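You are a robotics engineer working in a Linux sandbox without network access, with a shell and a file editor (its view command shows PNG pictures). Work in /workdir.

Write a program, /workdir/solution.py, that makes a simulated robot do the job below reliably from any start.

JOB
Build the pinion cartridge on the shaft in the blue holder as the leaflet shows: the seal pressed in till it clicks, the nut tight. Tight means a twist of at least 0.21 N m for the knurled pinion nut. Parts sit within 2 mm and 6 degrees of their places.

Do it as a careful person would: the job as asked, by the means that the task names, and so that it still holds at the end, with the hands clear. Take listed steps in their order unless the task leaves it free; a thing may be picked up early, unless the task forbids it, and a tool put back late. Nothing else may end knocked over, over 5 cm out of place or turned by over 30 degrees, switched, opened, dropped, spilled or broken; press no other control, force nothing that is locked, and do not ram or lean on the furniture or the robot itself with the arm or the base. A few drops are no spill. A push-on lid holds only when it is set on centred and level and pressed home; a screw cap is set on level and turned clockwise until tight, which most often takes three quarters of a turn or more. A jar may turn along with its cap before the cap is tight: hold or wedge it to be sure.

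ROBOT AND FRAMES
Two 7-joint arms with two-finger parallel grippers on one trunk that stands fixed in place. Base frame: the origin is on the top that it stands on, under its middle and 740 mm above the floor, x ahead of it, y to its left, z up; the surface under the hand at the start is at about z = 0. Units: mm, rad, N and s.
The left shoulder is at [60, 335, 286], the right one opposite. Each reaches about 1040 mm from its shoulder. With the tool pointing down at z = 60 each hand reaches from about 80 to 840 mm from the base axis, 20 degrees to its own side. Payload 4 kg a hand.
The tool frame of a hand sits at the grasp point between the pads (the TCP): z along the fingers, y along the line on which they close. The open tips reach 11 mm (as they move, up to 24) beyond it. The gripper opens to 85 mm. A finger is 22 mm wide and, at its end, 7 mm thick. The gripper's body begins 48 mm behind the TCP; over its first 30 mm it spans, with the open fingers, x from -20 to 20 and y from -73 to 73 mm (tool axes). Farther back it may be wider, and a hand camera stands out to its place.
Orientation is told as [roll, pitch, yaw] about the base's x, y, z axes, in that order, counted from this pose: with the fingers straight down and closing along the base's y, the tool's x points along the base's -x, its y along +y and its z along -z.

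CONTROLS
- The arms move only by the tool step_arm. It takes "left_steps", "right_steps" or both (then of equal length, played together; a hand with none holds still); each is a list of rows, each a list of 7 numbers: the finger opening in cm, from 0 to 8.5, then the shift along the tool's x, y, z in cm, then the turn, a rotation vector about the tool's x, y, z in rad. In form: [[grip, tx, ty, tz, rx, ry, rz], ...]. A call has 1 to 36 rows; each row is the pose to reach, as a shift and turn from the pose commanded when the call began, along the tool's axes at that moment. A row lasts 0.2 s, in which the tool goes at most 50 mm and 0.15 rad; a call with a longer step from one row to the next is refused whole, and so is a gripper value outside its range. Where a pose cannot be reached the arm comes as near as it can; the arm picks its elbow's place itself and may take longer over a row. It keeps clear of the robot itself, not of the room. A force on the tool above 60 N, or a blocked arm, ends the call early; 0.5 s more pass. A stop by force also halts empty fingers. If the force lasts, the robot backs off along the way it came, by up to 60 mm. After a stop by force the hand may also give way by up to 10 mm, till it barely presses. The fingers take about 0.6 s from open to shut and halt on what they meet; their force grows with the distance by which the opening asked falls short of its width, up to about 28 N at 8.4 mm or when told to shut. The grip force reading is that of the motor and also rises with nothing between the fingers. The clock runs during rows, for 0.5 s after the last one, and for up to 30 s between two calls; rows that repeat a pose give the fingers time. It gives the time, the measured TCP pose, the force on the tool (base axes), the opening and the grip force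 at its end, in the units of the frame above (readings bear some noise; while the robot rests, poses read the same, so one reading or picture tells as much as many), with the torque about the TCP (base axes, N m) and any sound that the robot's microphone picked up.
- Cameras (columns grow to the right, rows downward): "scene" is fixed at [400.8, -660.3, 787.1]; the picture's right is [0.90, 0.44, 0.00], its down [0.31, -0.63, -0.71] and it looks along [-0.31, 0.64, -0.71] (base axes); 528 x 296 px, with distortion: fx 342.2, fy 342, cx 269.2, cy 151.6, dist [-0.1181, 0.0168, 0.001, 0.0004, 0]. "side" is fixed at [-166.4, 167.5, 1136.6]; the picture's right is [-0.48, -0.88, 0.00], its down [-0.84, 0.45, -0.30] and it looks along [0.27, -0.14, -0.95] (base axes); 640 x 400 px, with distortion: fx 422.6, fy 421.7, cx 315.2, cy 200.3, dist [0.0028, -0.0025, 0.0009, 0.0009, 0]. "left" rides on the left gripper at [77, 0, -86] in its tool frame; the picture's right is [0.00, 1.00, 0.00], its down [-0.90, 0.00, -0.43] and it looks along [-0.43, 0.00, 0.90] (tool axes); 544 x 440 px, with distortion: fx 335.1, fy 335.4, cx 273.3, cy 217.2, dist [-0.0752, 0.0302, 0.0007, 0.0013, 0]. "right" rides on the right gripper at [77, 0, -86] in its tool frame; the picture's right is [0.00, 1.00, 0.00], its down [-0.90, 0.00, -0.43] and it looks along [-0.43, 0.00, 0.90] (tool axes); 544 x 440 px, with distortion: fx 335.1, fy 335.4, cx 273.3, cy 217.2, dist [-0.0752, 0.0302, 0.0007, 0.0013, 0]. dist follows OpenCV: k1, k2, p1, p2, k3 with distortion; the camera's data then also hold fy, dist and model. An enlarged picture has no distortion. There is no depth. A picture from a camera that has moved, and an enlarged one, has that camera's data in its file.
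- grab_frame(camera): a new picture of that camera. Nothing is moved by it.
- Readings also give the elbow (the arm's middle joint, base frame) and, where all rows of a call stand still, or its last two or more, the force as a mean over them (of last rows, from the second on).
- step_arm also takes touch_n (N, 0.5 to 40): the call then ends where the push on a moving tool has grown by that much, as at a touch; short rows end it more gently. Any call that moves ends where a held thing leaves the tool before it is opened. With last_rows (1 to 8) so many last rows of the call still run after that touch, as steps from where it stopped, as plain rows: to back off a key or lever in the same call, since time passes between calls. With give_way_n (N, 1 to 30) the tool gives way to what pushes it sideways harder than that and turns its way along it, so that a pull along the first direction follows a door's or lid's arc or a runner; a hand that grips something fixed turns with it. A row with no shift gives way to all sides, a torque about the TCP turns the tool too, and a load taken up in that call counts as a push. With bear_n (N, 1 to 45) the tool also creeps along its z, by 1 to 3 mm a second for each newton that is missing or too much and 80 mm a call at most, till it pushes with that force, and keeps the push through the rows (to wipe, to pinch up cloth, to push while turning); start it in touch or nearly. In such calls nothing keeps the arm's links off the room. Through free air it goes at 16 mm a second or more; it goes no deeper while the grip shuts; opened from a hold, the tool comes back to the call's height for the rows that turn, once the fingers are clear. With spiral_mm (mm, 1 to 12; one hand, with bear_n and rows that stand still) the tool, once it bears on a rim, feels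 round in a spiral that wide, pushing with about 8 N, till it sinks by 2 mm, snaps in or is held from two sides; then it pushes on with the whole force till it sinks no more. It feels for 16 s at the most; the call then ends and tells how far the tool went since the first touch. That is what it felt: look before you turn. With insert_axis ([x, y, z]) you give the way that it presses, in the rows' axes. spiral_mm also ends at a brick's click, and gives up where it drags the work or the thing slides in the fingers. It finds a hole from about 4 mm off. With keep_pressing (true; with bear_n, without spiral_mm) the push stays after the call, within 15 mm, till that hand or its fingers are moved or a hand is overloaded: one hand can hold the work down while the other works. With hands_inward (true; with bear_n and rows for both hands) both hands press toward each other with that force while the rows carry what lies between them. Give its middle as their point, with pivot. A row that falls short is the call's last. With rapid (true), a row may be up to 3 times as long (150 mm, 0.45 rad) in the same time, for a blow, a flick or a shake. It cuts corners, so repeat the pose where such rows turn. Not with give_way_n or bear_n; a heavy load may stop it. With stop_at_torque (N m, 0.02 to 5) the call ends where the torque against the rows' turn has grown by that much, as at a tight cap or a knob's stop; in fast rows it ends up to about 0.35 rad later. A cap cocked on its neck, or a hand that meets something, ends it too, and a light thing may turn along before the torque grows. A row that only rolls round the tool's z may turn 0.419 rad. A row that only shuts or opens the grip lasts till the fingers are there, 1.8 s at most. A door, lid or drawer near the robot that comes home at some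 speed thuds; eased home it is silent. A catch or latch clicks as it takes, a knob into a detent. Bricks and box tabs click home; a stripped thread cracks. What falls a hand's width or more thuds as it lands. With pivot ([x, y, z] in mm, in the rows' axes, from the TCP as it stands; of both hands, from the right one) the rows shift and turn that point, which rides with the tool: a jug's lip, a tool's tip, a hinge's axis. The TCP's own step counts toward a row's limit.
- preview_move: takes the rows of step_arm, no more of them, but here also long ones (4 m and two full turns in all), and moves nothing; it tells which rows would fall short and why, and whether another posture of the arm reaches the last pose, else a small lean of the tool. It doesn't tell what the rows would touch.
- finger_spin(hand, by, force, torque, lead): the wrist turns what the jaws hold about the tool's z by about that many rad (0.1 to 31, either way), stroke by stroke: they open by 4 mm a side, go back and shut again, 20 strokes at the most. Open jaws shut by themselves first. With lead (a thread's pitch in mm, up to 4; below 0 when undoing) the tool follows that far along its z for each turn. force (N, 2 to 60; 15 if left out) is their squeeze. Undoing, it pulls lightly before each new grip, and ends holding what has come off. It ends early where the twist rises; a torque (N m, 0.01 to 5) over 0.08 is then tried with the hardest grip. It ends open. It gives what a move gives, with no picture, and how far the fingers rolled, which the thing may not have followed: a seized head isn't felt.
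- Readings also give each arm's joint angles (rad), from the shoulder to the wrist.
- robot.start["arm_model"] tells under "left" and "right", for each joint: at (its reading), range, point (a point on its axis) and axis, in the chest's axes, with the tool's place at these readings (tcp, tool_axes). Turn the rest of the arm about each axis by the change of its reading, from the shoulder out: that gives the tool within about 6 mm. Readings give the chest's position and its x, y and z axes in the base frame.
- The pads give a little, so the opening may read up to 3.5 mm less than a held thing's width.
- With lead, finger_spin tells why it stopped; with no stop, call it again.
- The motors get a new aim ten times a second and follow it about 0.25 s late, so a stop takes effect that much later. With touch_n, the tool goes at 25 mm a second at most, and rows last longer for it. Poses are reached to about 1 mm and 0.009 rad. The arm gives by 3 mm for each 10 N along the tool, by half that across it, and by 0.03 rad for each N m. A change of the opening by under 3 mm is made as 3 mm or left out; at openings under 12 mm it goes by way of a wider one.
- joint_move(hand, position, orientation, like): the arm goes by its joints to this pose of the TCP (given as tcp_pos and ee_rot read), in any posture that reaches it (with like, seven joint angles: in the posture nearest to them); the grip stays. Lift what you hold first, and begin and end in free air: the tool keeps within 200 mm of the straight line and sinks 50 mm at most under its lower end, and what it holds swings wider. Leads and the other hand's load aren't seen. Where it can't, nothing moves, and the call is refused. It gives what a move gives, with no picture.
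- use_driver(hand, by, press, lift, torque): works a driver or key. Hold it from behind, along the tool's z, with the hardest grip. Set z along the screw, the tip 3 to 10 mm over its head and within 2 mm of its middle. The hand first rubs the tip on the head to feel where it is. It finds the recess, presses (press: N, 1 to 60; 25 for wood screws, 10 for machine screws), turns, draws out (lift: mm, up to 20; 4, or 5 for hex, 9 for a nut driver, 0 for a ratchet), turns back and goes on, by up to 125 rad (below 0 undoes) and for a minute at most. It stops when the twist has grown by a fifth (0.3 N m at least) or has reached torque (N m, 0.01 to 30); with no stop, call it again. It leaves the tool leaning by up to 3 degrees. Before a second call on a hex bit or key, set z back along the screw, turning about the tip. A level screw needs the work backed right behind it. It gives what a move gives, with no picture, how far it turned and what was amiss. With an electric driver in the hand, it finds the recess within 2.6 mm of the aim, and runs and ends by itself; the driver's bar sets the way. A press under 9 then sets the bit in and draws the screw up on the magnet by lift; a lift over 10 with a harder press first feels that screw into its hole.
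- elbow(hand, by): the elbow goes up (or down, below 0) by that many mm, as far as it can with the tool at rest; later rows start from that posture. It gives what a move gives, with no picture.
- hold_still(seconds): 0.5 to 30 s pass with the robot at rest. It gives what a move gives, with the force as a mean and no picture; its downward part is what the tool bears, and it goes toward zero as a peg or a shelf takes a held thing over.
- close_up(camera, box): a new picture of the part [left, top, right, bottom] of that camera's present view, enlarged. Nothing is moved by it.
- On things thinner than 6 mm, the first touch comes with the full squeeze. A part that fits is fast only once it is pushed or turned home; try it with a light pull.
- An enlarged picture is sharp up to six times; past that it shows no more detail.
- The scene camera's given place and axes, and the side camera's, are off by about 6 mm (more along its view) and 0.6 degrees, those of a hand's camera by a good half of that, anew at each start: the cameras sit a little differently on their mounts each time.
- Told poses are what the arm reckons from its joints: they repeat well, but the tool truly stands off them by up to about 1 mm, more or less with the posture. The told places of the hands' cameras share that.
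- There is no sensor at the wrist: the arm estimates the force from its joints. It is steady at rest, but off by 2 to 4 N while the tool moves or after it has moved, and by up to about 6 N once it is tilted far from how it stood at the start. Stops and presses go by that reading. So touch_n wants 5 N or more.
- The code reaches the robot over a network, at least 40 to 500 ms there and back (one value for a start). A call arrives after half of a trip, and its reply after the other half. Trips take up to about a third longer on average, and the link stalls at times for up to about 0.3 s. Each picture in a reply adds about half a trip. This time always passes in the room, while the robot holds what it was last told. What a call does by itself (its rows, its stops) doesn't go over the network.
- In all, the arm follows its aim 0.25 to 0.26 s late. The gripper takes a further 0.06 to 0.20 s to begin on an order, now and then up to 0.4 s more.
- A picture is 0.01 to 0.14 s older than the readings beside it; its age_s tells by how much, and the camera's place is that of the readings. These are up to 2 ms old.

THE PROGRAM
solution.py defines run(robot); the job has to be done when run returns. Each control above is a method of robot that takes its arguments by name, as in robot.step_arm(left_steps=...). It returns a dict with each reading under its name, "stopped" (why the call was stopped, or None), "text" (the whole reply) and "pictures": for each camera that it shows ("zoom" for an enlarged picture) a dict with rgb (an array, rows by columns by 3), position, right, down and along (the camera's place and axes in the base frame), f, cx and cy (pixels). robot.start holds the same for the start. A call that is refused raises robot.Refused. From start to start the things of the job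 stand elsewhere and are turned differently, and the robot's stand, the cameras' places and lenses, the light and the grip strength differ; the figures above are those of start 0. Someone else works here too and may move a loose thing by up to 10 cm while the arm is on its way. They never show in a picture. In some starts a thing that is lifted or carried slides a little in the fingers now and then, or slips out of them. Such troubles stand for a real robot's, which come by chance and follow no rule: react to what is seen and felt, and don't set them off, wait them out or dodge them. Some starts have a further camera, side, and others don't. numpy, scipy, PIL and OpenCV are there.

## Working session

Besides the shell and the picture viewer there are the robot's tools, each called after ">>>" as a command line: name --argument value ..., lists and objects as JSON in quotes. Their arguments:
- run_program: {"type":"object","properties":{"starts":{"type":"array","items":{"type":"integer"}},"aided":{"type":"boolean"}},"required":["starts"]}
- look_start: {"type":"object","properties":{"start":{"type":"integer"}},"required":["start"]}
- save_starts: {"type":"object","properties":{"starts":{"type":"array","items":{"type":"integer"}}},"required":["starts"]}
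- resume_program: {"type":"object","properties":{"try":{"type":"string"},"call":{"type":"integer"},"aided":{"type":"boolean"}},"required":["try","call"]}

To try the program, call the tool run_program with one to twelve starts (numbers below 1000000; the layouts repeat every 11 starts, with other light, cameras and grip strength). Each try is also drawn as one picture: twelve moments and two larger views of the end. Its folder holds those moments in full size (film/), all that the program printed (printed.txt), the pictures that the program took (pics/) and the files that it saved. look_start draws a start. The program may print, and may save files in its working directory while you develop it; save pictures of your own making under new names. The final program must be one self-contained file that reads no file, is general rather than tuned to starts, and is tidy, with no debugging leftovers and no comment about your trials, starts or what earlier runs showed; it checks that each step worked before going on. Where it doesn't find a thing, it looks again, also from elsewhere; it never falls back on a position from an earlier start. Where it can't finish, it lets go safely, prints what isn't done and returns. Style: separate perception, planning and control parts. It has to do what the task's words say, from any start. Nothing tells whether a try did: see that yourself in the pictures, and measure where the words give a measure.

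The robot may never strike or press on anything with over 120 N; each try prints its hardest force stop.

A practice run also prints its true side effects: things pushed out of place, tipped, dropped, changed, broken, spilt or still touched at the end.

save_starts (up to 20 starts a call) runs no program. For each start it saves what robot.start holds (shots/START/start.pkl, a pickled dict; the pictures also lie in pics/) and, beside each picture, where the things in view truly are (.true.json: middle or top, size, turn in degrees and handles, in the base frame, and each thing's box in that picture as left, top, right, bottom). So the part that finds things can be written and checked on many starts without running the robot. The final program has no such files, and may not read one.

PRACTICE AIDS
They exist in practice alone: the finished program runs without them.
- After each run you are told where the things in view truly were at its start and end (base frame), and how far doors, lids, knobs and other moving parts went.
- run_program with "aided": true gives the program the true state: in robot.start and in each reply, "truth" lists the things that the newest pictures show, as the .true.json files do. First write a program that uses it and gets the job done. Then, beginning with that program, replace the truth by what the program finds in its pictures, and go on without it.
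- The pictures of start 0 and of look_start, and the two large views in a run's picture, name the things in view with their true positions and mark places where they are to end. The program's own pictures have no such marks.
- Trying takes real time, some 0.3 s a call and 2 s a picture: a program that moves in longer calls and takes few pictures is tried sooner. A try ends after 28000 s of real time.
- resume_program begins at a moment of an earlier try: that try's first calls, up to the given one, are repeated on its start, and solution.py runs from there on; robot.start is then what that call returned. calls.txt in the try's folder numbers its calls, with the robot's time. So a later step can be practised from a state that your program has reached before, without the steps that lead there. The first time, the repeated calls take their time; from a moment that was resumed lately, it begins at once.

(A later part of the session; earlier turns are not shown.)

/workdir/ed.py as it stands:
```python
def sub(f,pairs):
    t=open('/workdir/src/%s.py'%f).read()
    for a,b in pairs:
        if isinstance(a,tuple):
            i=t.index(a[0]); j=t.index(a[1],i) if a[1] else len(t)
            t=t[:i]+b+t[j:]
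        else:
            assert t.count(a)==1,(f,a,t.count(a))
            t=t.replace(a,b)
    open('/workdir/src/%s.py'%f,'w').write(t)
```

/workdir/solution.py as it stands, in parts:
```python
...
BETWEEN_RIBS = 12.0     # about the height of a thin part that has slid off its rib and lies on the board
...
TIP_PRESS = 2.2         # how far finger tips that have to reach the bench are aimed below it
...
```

>>> run_program --starts '[178,179,180,182,184]' --aided true

```text
start 178: the program ran to its end; ended at 125 s after 76 calls; force stops 0; side effects: none; picture: runs/069_start178/film.png
truly, at the start (base frame, mm): brass depth shim middle [223.0, -292.0, 16.0], turned 81.0 degrees; large bearing cone middle [250.0, -22.0, 8.0], turned 69.0 degrees; large bearing cup middle [138.0, -144.0, 7.0], turned 74.0 degrees; black spacer sleeve middle [52.0, -219.0, 11.0], turned 116.0 degrees; red bearing cage middle [-5.0, -131.0, 30.0], turned 99.0 degrees; small bearing cup middle [113.0, 74.0, 6.0], turned 93.0 degrees; small bearing cone middle [163.0, 234.0, 8.0], turned 112.0 degrees; black oil slinger middle [233.0, -230.0, 16.0], turned 81.0 degrees; splined drive flange middle [-16.0, 129.0, 13.0], turned 100.0 degrees; pinion washer middle [241.0, -173.0, 17.0], turned 81.0 degrees; green oil seal middle [222.0, 143.0, 6.0], turned 98.0 degrees; knurled pinion nut middle [315.0, 121.0, 8.0], turned 66.0 degrees
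truly, at the end (base frame, mm): brass depth shim middle [223.0, -292.0, 16.0], turned 81.0 degrees; large bearing cone middle [250.0, -22.0, 8.0], turned 69.0 degrees; large bearing cup middle [138.0, -144.0, 7.0], turned 74.0 degrees; black spacer sleeve middle [55.0, -222.0, 11.0], turned 116.0 degrees; red bearing cage middle [-31.0, -111.0, 30.0], turned 119.0 degrees; small bearing cup middle [113.0, 74.0, 6.0], turned 93.0 degrees; small bearing cone middle [163.0, 234.0, 8.0], turned 112.0 degrees; black oil slinger middle [233.0, -230.0, 16.0], turned 81.0 degrees; splined drive flange middle [-16.0, 129.0, 13.0], turned 100.0 degrees; pinion washer middle [241.0, -173.0, 17.0], turned 81.0 degrees; green oil seal middle [222.0, 143.0, 6.0], turned 98.0 degrees; knurled pinion nut middle [315.0, 121.0, 8.0], turned 66.0 degrees; shim board middle [233.0, -230.0, 8.0], turned 81.0 degrees; pinion shaft middle [120.0, -20.0, 70.0], turned 90.0 degrees; pinion leaflet middle [-196.0, 39.0, 133.0], turned 83.0 degrees; white tray middle [-5.0, -635.0, 13.0], turned 90.0 degrees

start 179: the program ran to its end; ended at 275 s after 152 calls; force stops 0; side effects: none; picture: runs/069_start179/film.png
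truly, at the start (base frame, mm): brass depth shim middle [315.0, -193.0, 16.0], turned 83.0 degrees; large bearing cone middle [323.0, 5.0, 8.0], turned 78.0 degrees; large bearing cup middle [90.0, -76.0, 7.0], turned 118.0 degrees; black spacer sleeve middle [147.0, -293.0, 11.0], turned 117.0 degrees; red bearing cage middle [101.0, -188.0, 30.0], turned 96.0 degrees; small bearing cup middle [202.0, 110.0, 6.0], turned 106.0 degrees; small bearing cone middle [124.0, 195.0, 8.0], turned 96.0 degrees; black oil slinger middle [323.0, -131.0, 16.0], turned 83.0 degrees; splined drive flange middle [9.0, 193.0, 13.0], turned 113.0 degrees; pinion washer middle [330.0, -74.0, 17.0], turned 83.0 degrees; green oil seal middle [285.0, 208.0, 6.0], turned 95.0 degrees; knurled pinion nut middle [283.0, 274.0, 8.0], turned 104.0 degrees; shim board middle [323.0, -131.0, 8.0], turned 83.0 degrees; pinion shaft middle [170.0, 30.0, 70.0], turned 90.0 degrees
truly, at the end (base frame, mm): brass depth shim middle [315.0, -193.0, 16.0], turned 83.0 degrees; large bearing cone middle [323.0, 5.0, 8.0], turned 78.0 degrees; large bearing cup middle [90.0, -76.0, 7.0], turned 118.0 degrees; black spacer sleeve middle [147.0, -293.0, 11.0], turned 117.0 degrees; red bearing cage middle [101.0, -188.0, 30.0], turned 96.0 degrees; small bearing cup middle [202.0, 110.0, 6.0], turned 106.0 degrees; small bearing cone middle [124.0, 195.0, 8.0], turned 96.0 degrees; black oil slinger middle [321.0, -131.0, 16.0], turned -38.0 degrees; splined drive flange middle [9.0, 193.0, 13.0], turned 113.0 degrees; pinion washer middle [327.0, -74.0, 17.0], turned 162.0 degrees; green oil seal middle [285.0, 208.0, 6.0], turned 95.0 degrees; knurled pinion nut middle [283.0, 274.0, 8.0],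 turned 104.0 degrees; shim board middle [323.0, -131.0, 8.0], turned 83.0 degrees; pinion shaft middle [170.0, 30.0, 70.0], turned 90.0 degrees

start 180: the program ran to its end; ended at 342 s after 207 calls; force stops 0; side effects: none; picture: runs/069_start180/film.png
truly, at the start (base frame, mm): brass depth shim middle [57.0, -105.0, 16.0], turned -88.0 degrees; large bearing cone middle [140.0, -233.0, 8.0], turned -102.0 degrees; large bearing cup middle [246.0, -100.0, 7.0], turned -108.0 degrees; black spacer sleeve middle [271.0, 12.0, 11.0], turned -52.0 degrees; red bearing cage middle [241.0, -213.0, 30.0], turned -89.0 degrees; small bearing cup middle [246.0, -427.0, 6.0], turned -59.0 degrees; small bearing cone middle [140.0, -547.0, 8.0], turned -82.0 degrees; black oil slinger middle [59.0, -167.0, 16.0], turned -88.0 degrees; splined drive flange middle [228.0, -523.0, 13.0], turned -82.0 degrees; pinion washer middle [61.0, -225.0, 17.0], turned -88.0 degrees; green oil seal middle [62.0, -436.0, 6.0], turned -59.0 degrees; knurled pinion nut middle [11.0, -598.0, 8.0], turned -126.0 degrees; pinion leaflet middle [458.0, -408.0, 133.0], turned -77.0 degrees; pinion shaft middle [180.0, -330.0, 70.0], turned -90.0 degrees
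truly, at the end (base frame, mm): brass depth shim middle [61.0, -135.0, 7.0], turned -115.0 degrees; large bearing cone middle [140.0, -233.0, 8.0], turned -102.0 degrees; large bearing cup middle [246.0, -100.0, 7.0], turned -108.0 degrees; black spacer sleeve middle [271.0, 12.0, 11.0], turned -52.0 degrees; red bearing cage middle [241.0, -213.0, 30.0], turned -89.0 degrees; small bearing cup middle [246.0, -427.0, 6.0], turned -59.0 degrees; small bearing cone middle [140.0, -547.0, 8.0], turned -82.0 degrees; black oil slinger middle [59.0, -174.0, 16.0], turned 4.0 degrees; splined drive flange middle [228.0, -523.0, 13.0], turned -82.0 degrees; pinion washer middle [56.0, -230.0, 17.0], turned -88.0 degrees; green oil seal middle [62.0, -436.0, 6.0], turned -59.0 degrees; knurled pinion nut middle [11.0, -598.0, 8.0], turned -126.0 degrees; shim board middle [53.0, -170.0, 8.0], turned -88.0 degrees; pinion shaft middle [180.0, -330.0, 70.0], turned -90.0 degrees; pinion leaflet middle [458.0, -408.0, 133.0], turned -77.0 degrees
Trying to recover: the fingers met something on the way down.
Trying to recover: the fingers closed to 24 mm, which is not its width.
Trying to recover: the fingers closed to 20 mm, which is not its width.
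Trying to recover: the fingers closed to 20 mm, which is not its width.
Trying to recover: the fingers closed to 20 mm, which is not its width.

start 182: the program ran to its end; ended at 248 s after 153 calls; force stops 0; side effects: none; picture: runs/069_start182/film.png
truly, at the start (base frame, mm): brass depth shim middle [274.0, -258.0, 16.0], turned 82.0 degrees; large bearing cone middle [175.0, -83.0, 8.0], turned 83.0 degrees; large bearing cup middle [193.0, -181.0, 7.0], turned 99.0 degrees; black spacer sleeve middle [12.0, -257.0, 11.0], turned 80.0 degrees; red bearing cage middle [58.0, -151.0, 30.0], turned 73.0 degrees; small bearing cup middle [236.0, 33.0, 6.0], turned 104.0 degrees; small bearing cone middle [165.0, 270.0, 8.0], turned 104.0 degrees; black oil slinger middle [283.0, -196.0, 16.0], turned 82.0 degrees; splined drive flange middle [75.0, 185.0, 13.0], turned 90.0 degrees; pinion washer middle [291.0, -139.0, 17.0], turned 82.0 degrees; green oil seal middle [188.0, 194.0, 6.0], turned 86.0 degrees; knurled pinion nut middle [152.0, 333.0, 8.0], turned 86.0 degrees
truly, at the end (base frame, mm): brass depth shim middle [274.0, -260.0, 16.0], turned -5.0 degrees; large bearing cone middle [175.0, -83.0, 8.0], turned 83.0 degrees; large bearing cup middle [193.0, -181.0, 7.0], turned 99.0 degrees; black spacer sleeve middle [12.0, -257.0, 11.0], turned 80.0 degrees; red bearing cage middle [58.0, -151.0, 30.0], turned 73.0 degrees; small bearing cup middle [236.0, 33.0, 6.0], turned 104.0 degrees; small bearing cone middle [165.0, 270.0, 8.0], turned 104.0 degrees; black oil slinger middle [284.0, -196.0, 16.0], turned 82.0 degrees; splined drive flange middle [75.0, 185.0, 13.0], turned 90.0 degrees; pinion washer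 middle [294.0, -141.0, 17.0], turned 175.0 degrees; green oil seal middle [188.0, 194.0, 6.0], turned 86.0 degrees; knurled pinion nut middle [152.0, 333.0, 8.0], turned 86.0 degrees; shim board middle [284.0, -196.0, 8.0], turned 82.0 degrees; pinion shaft middle [120.0, 30.0, 70.0], turned 90.0 degrees

start 184: the program ran to its end; ended at 267 s after 180 calls; force stops 0; side effects: none; picture: runs/069_start184/film.png
truly, at the start (base frame, mm): brass depth shim middle [294.0, -203.0, 16.0], turned 86.0 degrees; large bearing cone middle [284.0, 15.0, 8.0], turned 93.0 degrees; large bearing cup middle [185.0, -135.0, 7.0], turned 78.0 degrees; black spacer sleeve middle [277.0, -264.0, 11.0], turned 100.0 degrees; red bearing cage middle [20.0, -148.0, 30.0], turned 107.0 degrees; small bearing cup middle [113.0, 160.0, 6.0], turned 115.0 degrees; small bearing cone middle [181.0, 285.0, 8.0], turned 121.0 degrees; black oil slinger middle [298.0, -142.0, 16.0], turned 86.0 degrees; splined drive flange middle [14.0, 99.0, 13.0], turned 56.0 degrees; pinion washer middle [302.0, -84.0, 17.0], turned 86.0 degrees; green oil seal middle [231.0, 89.0, 6.0], turned 88.0 degrees; knurled pinion nut middle [315.0, 205.0, 8.0], turned 98.0 degrees; shim board middle [298.0, -142.0, 8.0], turned 86.0 degrees; pinion shaft middle [120.0, 30.0, 70.0], turned 90.0 degrees
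truly, at the end (base frame, mm): brass depth shim middle [293.0, -204.0, 16.0], turned 86.0 degrees; large bearing cone middle [284.0, 15.0, 8.0], turned 93.0 degrees; large bearing cup middle [185.0, -135.0, 7.0], turned 78.0 degrees; black spacer sleeve middle [277.0, -264.0, 11.0], turned 100.0 degrees; red bearing cage middle [20.0, -148.0, 30.0], turned 107.0 degrees; small bearing cup middle [113.0, 160.0, 6.0], turned 115.0 degrees; small bearing cone middle [181.0, 285.0, 8.0], turned 121.0 degrees; black oil slinger middle [296.0, -141.0, 16.0], turned -15.0 degrees; splined drive flange middle [14.0, 99.0, 13.0], turned 56.0 degrees; pinion washer middle [301.0, -84.0, 17.0], turned 176.0 degrees; green oil seal middle [231.0, 89.0, 6.0], turned 88.0 degrees; knurled pinion nut middle [315.0, 205.0, 8.0], turned 98.0 degrees; shim board middle [297.0, -142.0, 8.0], turned 86.0 degrees; pinion shaft middle [120.0, 30.0, 70.0], turned 90.0 degrees
Trying to recover: it is no longer where it was.
```

```bash
cd /workdir; for s in 178 179 180 182 184; do echo "=== $s"; grep -A2 -E "^(CASE|RESULT|TROUBLE|RELAY|DRAG)|examine " runs/069_start$s/log.txt | grep -E "^(CASE|RESULT|TROUBLE|RELAY|DRAG|examined)|truth"; done; echo; sed -n '/^CASE/,$p' runs/069_start178/log.txt | cut -c1-200 | head -40; echo; sed -n '/^CASE oil/,/^RESULT/p' runs/069_start180/log.txt | cut -c1-190 | grep -vE "joint_move|hold_still" | head -50
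```

```text
=== 178
CASE spacer sleeve crowd 60
RESULT spacer sleeve crowd True 76 [55.0, -222.0, 11.0] 0
=== 179
CASE oil slinger (27,) 54
    truth 63 [[323.0, -103.0, 13.0], 52.0, 19, [4.0, 23.0]]
    truth 79 [[320.0, -130.0, 16.0], -38.0, 0, [15.0, 17.0]]
RESULT oil slinger (27,) True 95 [320.0, -130.0, 16.0] 0
CASE washer (-11,) 111
    truth 120 [[324.0, -87.0, 13.0], 82.0, 22, [6.0, 20.0]]
    truth 136 [[318.0, -72.0, 17.0], 172.0, 0, [15.0, 18.0]]
RESULT washer (-11,) True 152 [327.0, -74.0, 17.0] 0
=== 180
CASE oil slinger (-14, 4) 65
    truth 74 [[65.0, -160.0, 16.0], -89.0, 0, [15.0, 17.0]]
TROUBLE recover the fingers met something on the way down 
    truth 95 [[65.0, -162.0, 16.0], -89.0, 0, [15.0, 17.0]]
TROUBLE recover the fingers closed to 24 mm, which is not its width 
    truth 112 [[60.0, -194.0, 12.0], -138.0, 14, [4.0, 19.0]]
    truth 129 [[58.0, -174.0, 16.0], -26.0, 0, [15.0, 17.0]]
RESULT oil slinger (-14, 4) True 145 [61.0, -173.0, 16.0] 0
CASE brass shim (24,) 161
    truth 170 [[60.0, -134.0, 7.0], -116.0, 0, [6.0, 7.0]]
TROUBLE recover the fingers closed to 20 mm, which is not its width 
    truth 186 [[61.0, -134.0, 7.0], -115.0, 0, [6.0, 7.0]]
TROUBLE recover the fingers closed to 20 mm, which is not its width 
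    truth 201 [[61.0, -134.0, 7.0], -115.0, 0, [6.0, 7.0]]
TROUBLE recover the fingers closed to 20 mm, which is not its width 
RESULT brass shim (24,) False 207 [61.0, -135.0, 7.0] 0
=== 182
CASE brass shim (13,) 55
    truth 64 [[277.0, -245.0, 14.0], 84.0, 22, [6.0, 22.0]]
    truth 80 [[267.0, -258.0, 16.0], -5.0, 0, [15.0, 16.0]]
RESULT brass shim (13,) True 96 [274.0, -260.0, 16.0] 0
CASE washer (-25, -5) 112
    truth 121 [[295.0, -165.0, 13.0], 86.0, 23, [4.0, 21.0]]
    truth 137 [[293.0, -141.0, 17.0], 175.0, 0, [15.0, 18.0]]
RESULT washer (-25, -5) True 153 [294.0, -141.0, 17.0] 0
=== 184
CASE washer (12,) 55
    truth 70 [[300.0, -72.0, 14.0], 85.0, 26, [6.0, 22.0]]
TROUBLE recover it is no longer where it was 
    truth 89 [[300.0, -72.0, 14.0], 85.0, 26, [6.0, 22.0]]
    truth 105 [[308.0, -84.0, 17.0], 175.0, 0, [15.0, 18.0]]
RESULT washer (12,) True 121 [300.0, -83.0, 17.0] 0
CASE oil slinger (-27, 6) 138
    truth 148 [[286.0, -169.0, 11.0], 75.0, 13, [5.0, 18.0]]
    truth 164 [[295.0, -140.0, 16.0], -15.0, 0, [15.0, 17.0]]
RESULT oil slinger (-27, 6) True 180 [296.0, -141.0, 16.0] 0

CASE spacer sleeve crowd 60
   61 step_arm left  t 100.6 [55.6, -140.5, 195.0] [0.002, 0.524, 0.0] F [-0.4, -0.2, 2.5] w 47.7 0.2 
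   62 joint_move left  t 103.0 [59.2, -219.7, 90.9] [0.001, 0.523, 0.524] F [-2.7, 0.0, 1.3] w 47.7 0.0 
pick left 0.524 0.524 1.627 [1.29, 0.74, 0.0, 1.68, -0.79, 0.75, 1.93]
   63 hold_still right {'seconds': 0.5} t 104.3 [339.8, -430.6, 659.4] [-0.344, -0.358, 0.443] F [0.7, -1.0, -1.4] w 85.3 0.1 
   64 close_up {'camera': 'left', 'box': [200, 223, 346, 341]} sight_loose spacer sleeve
    truth 64 [[52.0, -219.0, 11.0], 116.0, 0, [0.0, 22.0]]
loose [51.89, -220.24, 0.48] 0.928 [0.88, 0.98]
   65 step_arm left  t 106.0 [56.3, -218.0, 58.4] [0.002, 0.524, 0.522] F [-1.4, -0.3, 1.4] w 47.7 0.1 
   66 step_arm left {'touch_n': 6.0} t 108.2 [56.3, -218.0, 31.7] [0.002, 0.523, 0.524] F [-0.9, -1.2, 2.6] w 47.7 0.1 
   67 hold_still right {'seconds': 0.5} t 109.5 [339.8, -430.6, 659.4] [-0.344, -0.358, 0.443] F [0.5, -1.0, -1.2] w 85.3 0.1 
   68 close_up {'camera': 'left', 'box': [191, 233, 353, 365]} sight_loose spacer sleeve
    truth 68 [[52.0, -219.0, 11.0], 116.0, 0, [0.0, 22.0]]
loose [52.2, -219.97, 0.25] 0.881 [0.78, 0.98]
   69 step_arm left  t 111.6 [56.2, -218.0, 31.8] [0.002, 0.523, 0.522] F [-0.9, -1.3, 2.8] w 32.3 38.0 
   70 step_arm left  t 113.8 [56.2, -217.7, 46.2] [0.0, 0.523, 0.522] F [-1.4, -0.3, 1.0] w 32.3 39.1 
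   71 step_arm left  t 116.2 [59.0, -219.1, 91.6] [0.0, 0.523, 0.522] F [-1.1, 0.3, -0.2] w 32.3 38.9 
   72 joint_move left  t 117.4 [58.8, -218.9, 91.1] [0.002, 0.523, 0.522] F [-1.1, 0.2, -0.2] w 32.3 38.5 
   73 step_arm left  t 119.2 [58.5, -219.8, 51.5] [0.002, 0.524, 0.523] F [0.3, 0.6, 1.1] w 32.3 38.8 
   74 step_arm left {'touch_n': 6.0} t 121.8 [58.8, -219.7, 31.7] [0.002, 0.524, 0.523] F [-1.6, 1.3, 3.6] w 32.3 39.1 
   75 step_arm left  t 123.1 [59.0, -219.6, 30.2] [0.002, 0.524, 0.523] F [-1.4, -1.7, 1.5] w 47.2 0.0 
   76 step_arm left  t 124.5 [59.2, -219.2, 91.6] [0.0, 0.524, 0.522] F [-2.3, 1.0, 0.8] w 47.2 0.0 
RESULT spacer sleeve crowd True 76 [55.0, -222.0, 11.0] 0

CASE oil slinger (-14, 4) 65
   66 step_arm left  t 90.6 [68.7, -161.8, 195.2] [0.002, 0.526, -0.333] F [-0.3, -0.4, 0.3] w 85.2 0.1 
   69 grab_frame {'camera': 'left'} search oil slinger
    truth 69 [[65.0, -160.0, 16.0], -89.0, 0, [15.0, 17.0]]
survey left [173.2, -184.79, 397.57] None
   70 close_up {'camera': 'left', 'box': [264, 132, 369, 217]} scan oil slinger
    truth 70 [[65.0, -160.0, 16.0], -89.0, 0, [15.0, 17.0]]
recognise [65.51, -163.56, 15.0] oil slinger 0.0 False 0.872 [0.82, 0.94] 13.827 [-0.0, -0.0]
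   71 step_arm left  t 97.3 [194.1, -181.3, 287.7] [-0.002, 0.581, 0.255] F [-1.7, 0.5, 0.5] w 60.1 0.1 
   74 close_up {'camera': 'left', 'box': [174, 210, 368, 367]} examine oil slinger
    truth 74 [[65.0, -160.0, 16.0], -89.0, 0, [15.0, 17.0]]
recognise [66.01, -163.03, 15.0] oil slinger 0.0 False 0.892 [0.83, 0.96] 15.047 [-0.0, 0.0]
recognise [66.01, -163.03, 15.0] oil slinger 0.0 True 0.718 [0.83, 0.82] 11.996 [-0.08, -0.18]
examined 0.0 None [65.43, -162.18, 15.05] 0.892
   75 step_arm left  t 103.2 [68.6, -163.6, 94.0] [0.001, 0.527, -0.26] F [-0.4, -0.1, 2.2] w 56.1 0.0 
pick left 1.585 0.0 2.278 [1.56, 0.68, -0.0, 1.69, 0.0, 0.78, 0.0]
   78 step_arm left  t 112.7 [65.8, -154.6, 48.4] [-0.002, 0.0, 1.585] F [0.7, 0.6, 1.8] w 56.1 0.1 
   79 step_arm left {'touch_n': 6.0} t 114.5 [65.4, -154.2, 34.6] [0.0, 0.002, 1.585] F [0.9, 1.2, 3.0] w 56.1 0.2 stopped in row 5 (left hand): the force on the tool changed by as much as w
touched 3.4 1.2
   80 step_arm left {'touch_n': 6.0} t 115.8 [65.1, -154.7, 34.4] [0.005, 0.005, 1.583] F [0.6, 0.0, 3.2] w 56.1 0.6 stopped in row 3 (left hand): the force on the tool changed by as much as
touched 3.2 1.4
   81 step_arm left {'touch_n': 6.0} t 117.2 [65.1, -154.1, 34.4] [0.003, 0.002, 1.583] F [1.3, -0.2, 2.3] w 56.1 0.3 stopped in row 3 (left hand): the force on the tool changed by as much a
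touched 3.2 0.5
   82 step_arm left {'touch_n': 6.0} t 118.5 [65.2, -154.4, 34.4] [0.005, 0.002, 1.583] F [0.4, 0.2, 2.8] w 56.1 0.6 stopped in row 3 (left hand): the force on the tool changed by as much as
touched 3.2 1.0
TROUBLE recover the fingers met something on the way down 
   83 step_arm left  t 120.6 [65.7, -153.8, 194.9] [0.003, 0.002, 1.581] F [0.7, 1.2, -1.2] w 56.1 0.0 
   84 step_arm left  t 122.4 [65.7, -153.8, 194.5] [0.003, 0.0, 1.581] F [0.5, 1.7, -1.1] w 85.2 0.1 
   87 grab_frame {'camera': 'left'} search oil slinger
    truth 87 [[65.0, -162.0, 16.0], -89.0, 0, [15.0, 17.0]]
survey left [64.95, -154.43, 359.27] None
   88 close_up {'camera': 'left', 'box': [183, 0, 315, 107]} scan oil slinger
    truth 88 [[65.0, -162.0, 16.0], -89.0, 0, [15.0, 17.0]]
recognise [61.5, -228.38, 15.0] washer 0.0 False 0.968 [0.97, 0.99] 13.604 [-0.0, 0.0]
   89 close_up {'camera': 'left', 'box': [237, 124, 357, 222]} scan oil slinger
    truth 89 [[65.0, -162.0, 16.0], -89.0, 0, [15.0, 17.0]]
recognise [57.5, -108.38, 15.0] brass shim 0.0 False 0.946 [0.98, 0.96] 12.01 [-0.0, -0.0]
   90 close_up {'camera': 'left', 'box': [110, 30, 234, 130]} scan oil slinger
    truth 90 [[65.0, -162.0, 16.0], -89.0, 0, [15.0, 17.0]]
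recognise [140.5, -235.38, 0.0] brass shim 0.0 False 0.469 [0.7, 0.94] 21.117 [0.0, 0.0]
recognise [140.5, -235.38, 0.0] large bearing cone 0.0 False 0.95 [0.98, 0.97, 0.93] -1.238 [0.0, 0.0]
recognise [140.5, -235.38, 0.0] small bearing cone 0.0 False 0.466 [0.64, 0.3] -0.574 [0.0, 0.0]
   91 close_up {'camera': 'left', 'box': [207, 70, 332, 172]} scan oil slinger
    truth 91 [[65.0, -162.0, 16.0], -89.0, 0, [15.0, 17.0]]
recognise [65.5, -164.38, 15.0] oil slinger 0.0 False 0.734 [0.74, 0.83] 8.724 [-0.0, 0.0]
   92 step_arm left  t 134.7 [87.6, -97.6, 265.7] [0.0, 0.192, 1.22] F [-0.4, -1.1, 0.2] w 60.1 0.0 
   95 close_up {'camera': 'left', 'box': [174, 211, 368, 368]} examine oil slinger
    truth 95 [[65.0, -162.0, 16.0], -89.0, 0, [15.0, 17.0]]
recognise [65.36, -163.54, 15.0] oil slinger 0.0 False 0.901 [0.83, 0.98] 14.523 [-0.0, -0.0]
recognise [65.36, -163.54, 15.0] oil slinger 0.0 True 0.711 [0.83, 0.8] 11.721 [0.1, -0.2]
```

```bash
cd /workdir && python3 - <<'E'
from ed import sub
sub('bench',[("return aside < 22 and 9 - 4 * askew < along < 33","return aside < 22 and (5 if askew else 15) < along < 33")])
sub('job',[("""        press = TIP_PRESS * (abs(foot[2] + part.hold - part.bite) < 0.5)
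""","""        press = TIP_PRESS * (abs(foot[2] + part.hold - part.bite) < 0.5)
        if abs(foot[2] - BETWEEN_RIBS) < 1:
            press = min(self.planner.whim, TIP_PRESS)   # it may lie flat on the board, so each try reaches deeper
""")])
E
python3 build.py && python3 lint.py; diff old/solution_068.py solution.py; python3 -c "import solution" && cp solution.py old/solution_070.py && rm -rf old/src_070 && cp -r src old/src_070 && md5sum solution.py && grep -nE "dbg|pickle|open\(|truth|log\(" solution.py
```

```text
unused top run
unused function run
2074 lines
196c196
<         return replace(self, hold=0.5 - min(height, 5), bite=0.5, leans=(0, 5, -5, 10))
---
>         return replace(self, hold=0.5 - min(height, 5), bite=0.5, leans=(0, 5, -5, 10, 17, 24))
282a283
> BETWEEN_RIBS = 12.0     # about the height of a thin part that has slid off its rib and lies on the board
728c729
<         self.missed = []         # postures to which no way was found
---
>         self.missed = []         # postures that proved to be blocked
943c944
<             if np.hypot(*(foot - point)[:2]) < 130:
---
>             if np.hypot(*(foot - point)[:2]) < 190:
945a947,950
>     def lost(self):
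>         """The loose parts that have been seen, but whose places are in doubt."""
>         return [part for part in self.first_places if part not in self.places and part not in self.fitted]
> 
998a1004,1018
>     def off_rib(self, foot):
>         """How far this point is from the middle of the nearest rib: along that rib, and along the board."""
>         offsets = (foot[:2] - self.rib_posts()[:, :2]) @ rot(self.board_yaw() * UP)[:2, :2]
>         return offsets[np.abs(offsets[:, 1]).argmin()]
> 
>     def between_ribs(self, foot, askew):
>         """Whether a thin part with its foot here lies on the board, but not squarely on a rib."""
>         aside, along = np.abs(self.off_rib(foot))
>         return aside < 22 and (5 if askew else 15) < along < 33
> 
>     def clear_of_rib(self, foot):
>         """The place to take a part that lies between ribs: as far off the nearer one as the pads' width allows."""
>         along = self.off_rib(foot)[1]
>         return foot + np.sign(along) * np.clip(23 - abs(along), 0, 8) * rot(self.board_yaw() * UP)[:, 1]
> 
1115,1117c1135,1138
<             # On a rib, a part is best taken with the fingers closing squarely across that.
<             square = self.bench.board_yaw()
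<             stances = [replace(stance, cost=stance.cost + 14 * max(abs(wrap(stance.yaw - square, np.pi)) - 0.35, 0))
---
>             # The fingers close squarely across a rib that a part lies on, and along ribs that it lies between.
>             turn, slack = (np.pi / 2, 0) if foot[2] < BETWEEN_RIBS + 1 else (0, 0.35)
>             square = self.bench.board_yaw() + turn
>             stances = [replace(stance, cost=stance.cost + 14 * max(abs(wrap(stance.yaw - square, np.pi)) - slack, 0))
1725a1747,1748
>         if any(other != part for other in bench.lost()):
>             self.scout.search(bench.lost(), views=4)
1752a1776,1777
>         if part.shelf and bench.between_ribs(seen, lying.askew):
>             lying, seen = replace(lying, askew=True), bench.clear_of_rib(view.level(seen, BETWEEN_RIBS))
1860a1886,1887
>         if abs(foot[2] - BETWEEN_RIBS) < 1:
>             press = min(self.planner.whim, TIP_PRESS)   # it may lie flat on the board, so each try reaches deeper
1862a1890
>             self.planner.missed.append(stance.postures[0])
cf23a4dd6c9cb44bafc6ffe272223b5b  solution.py
```

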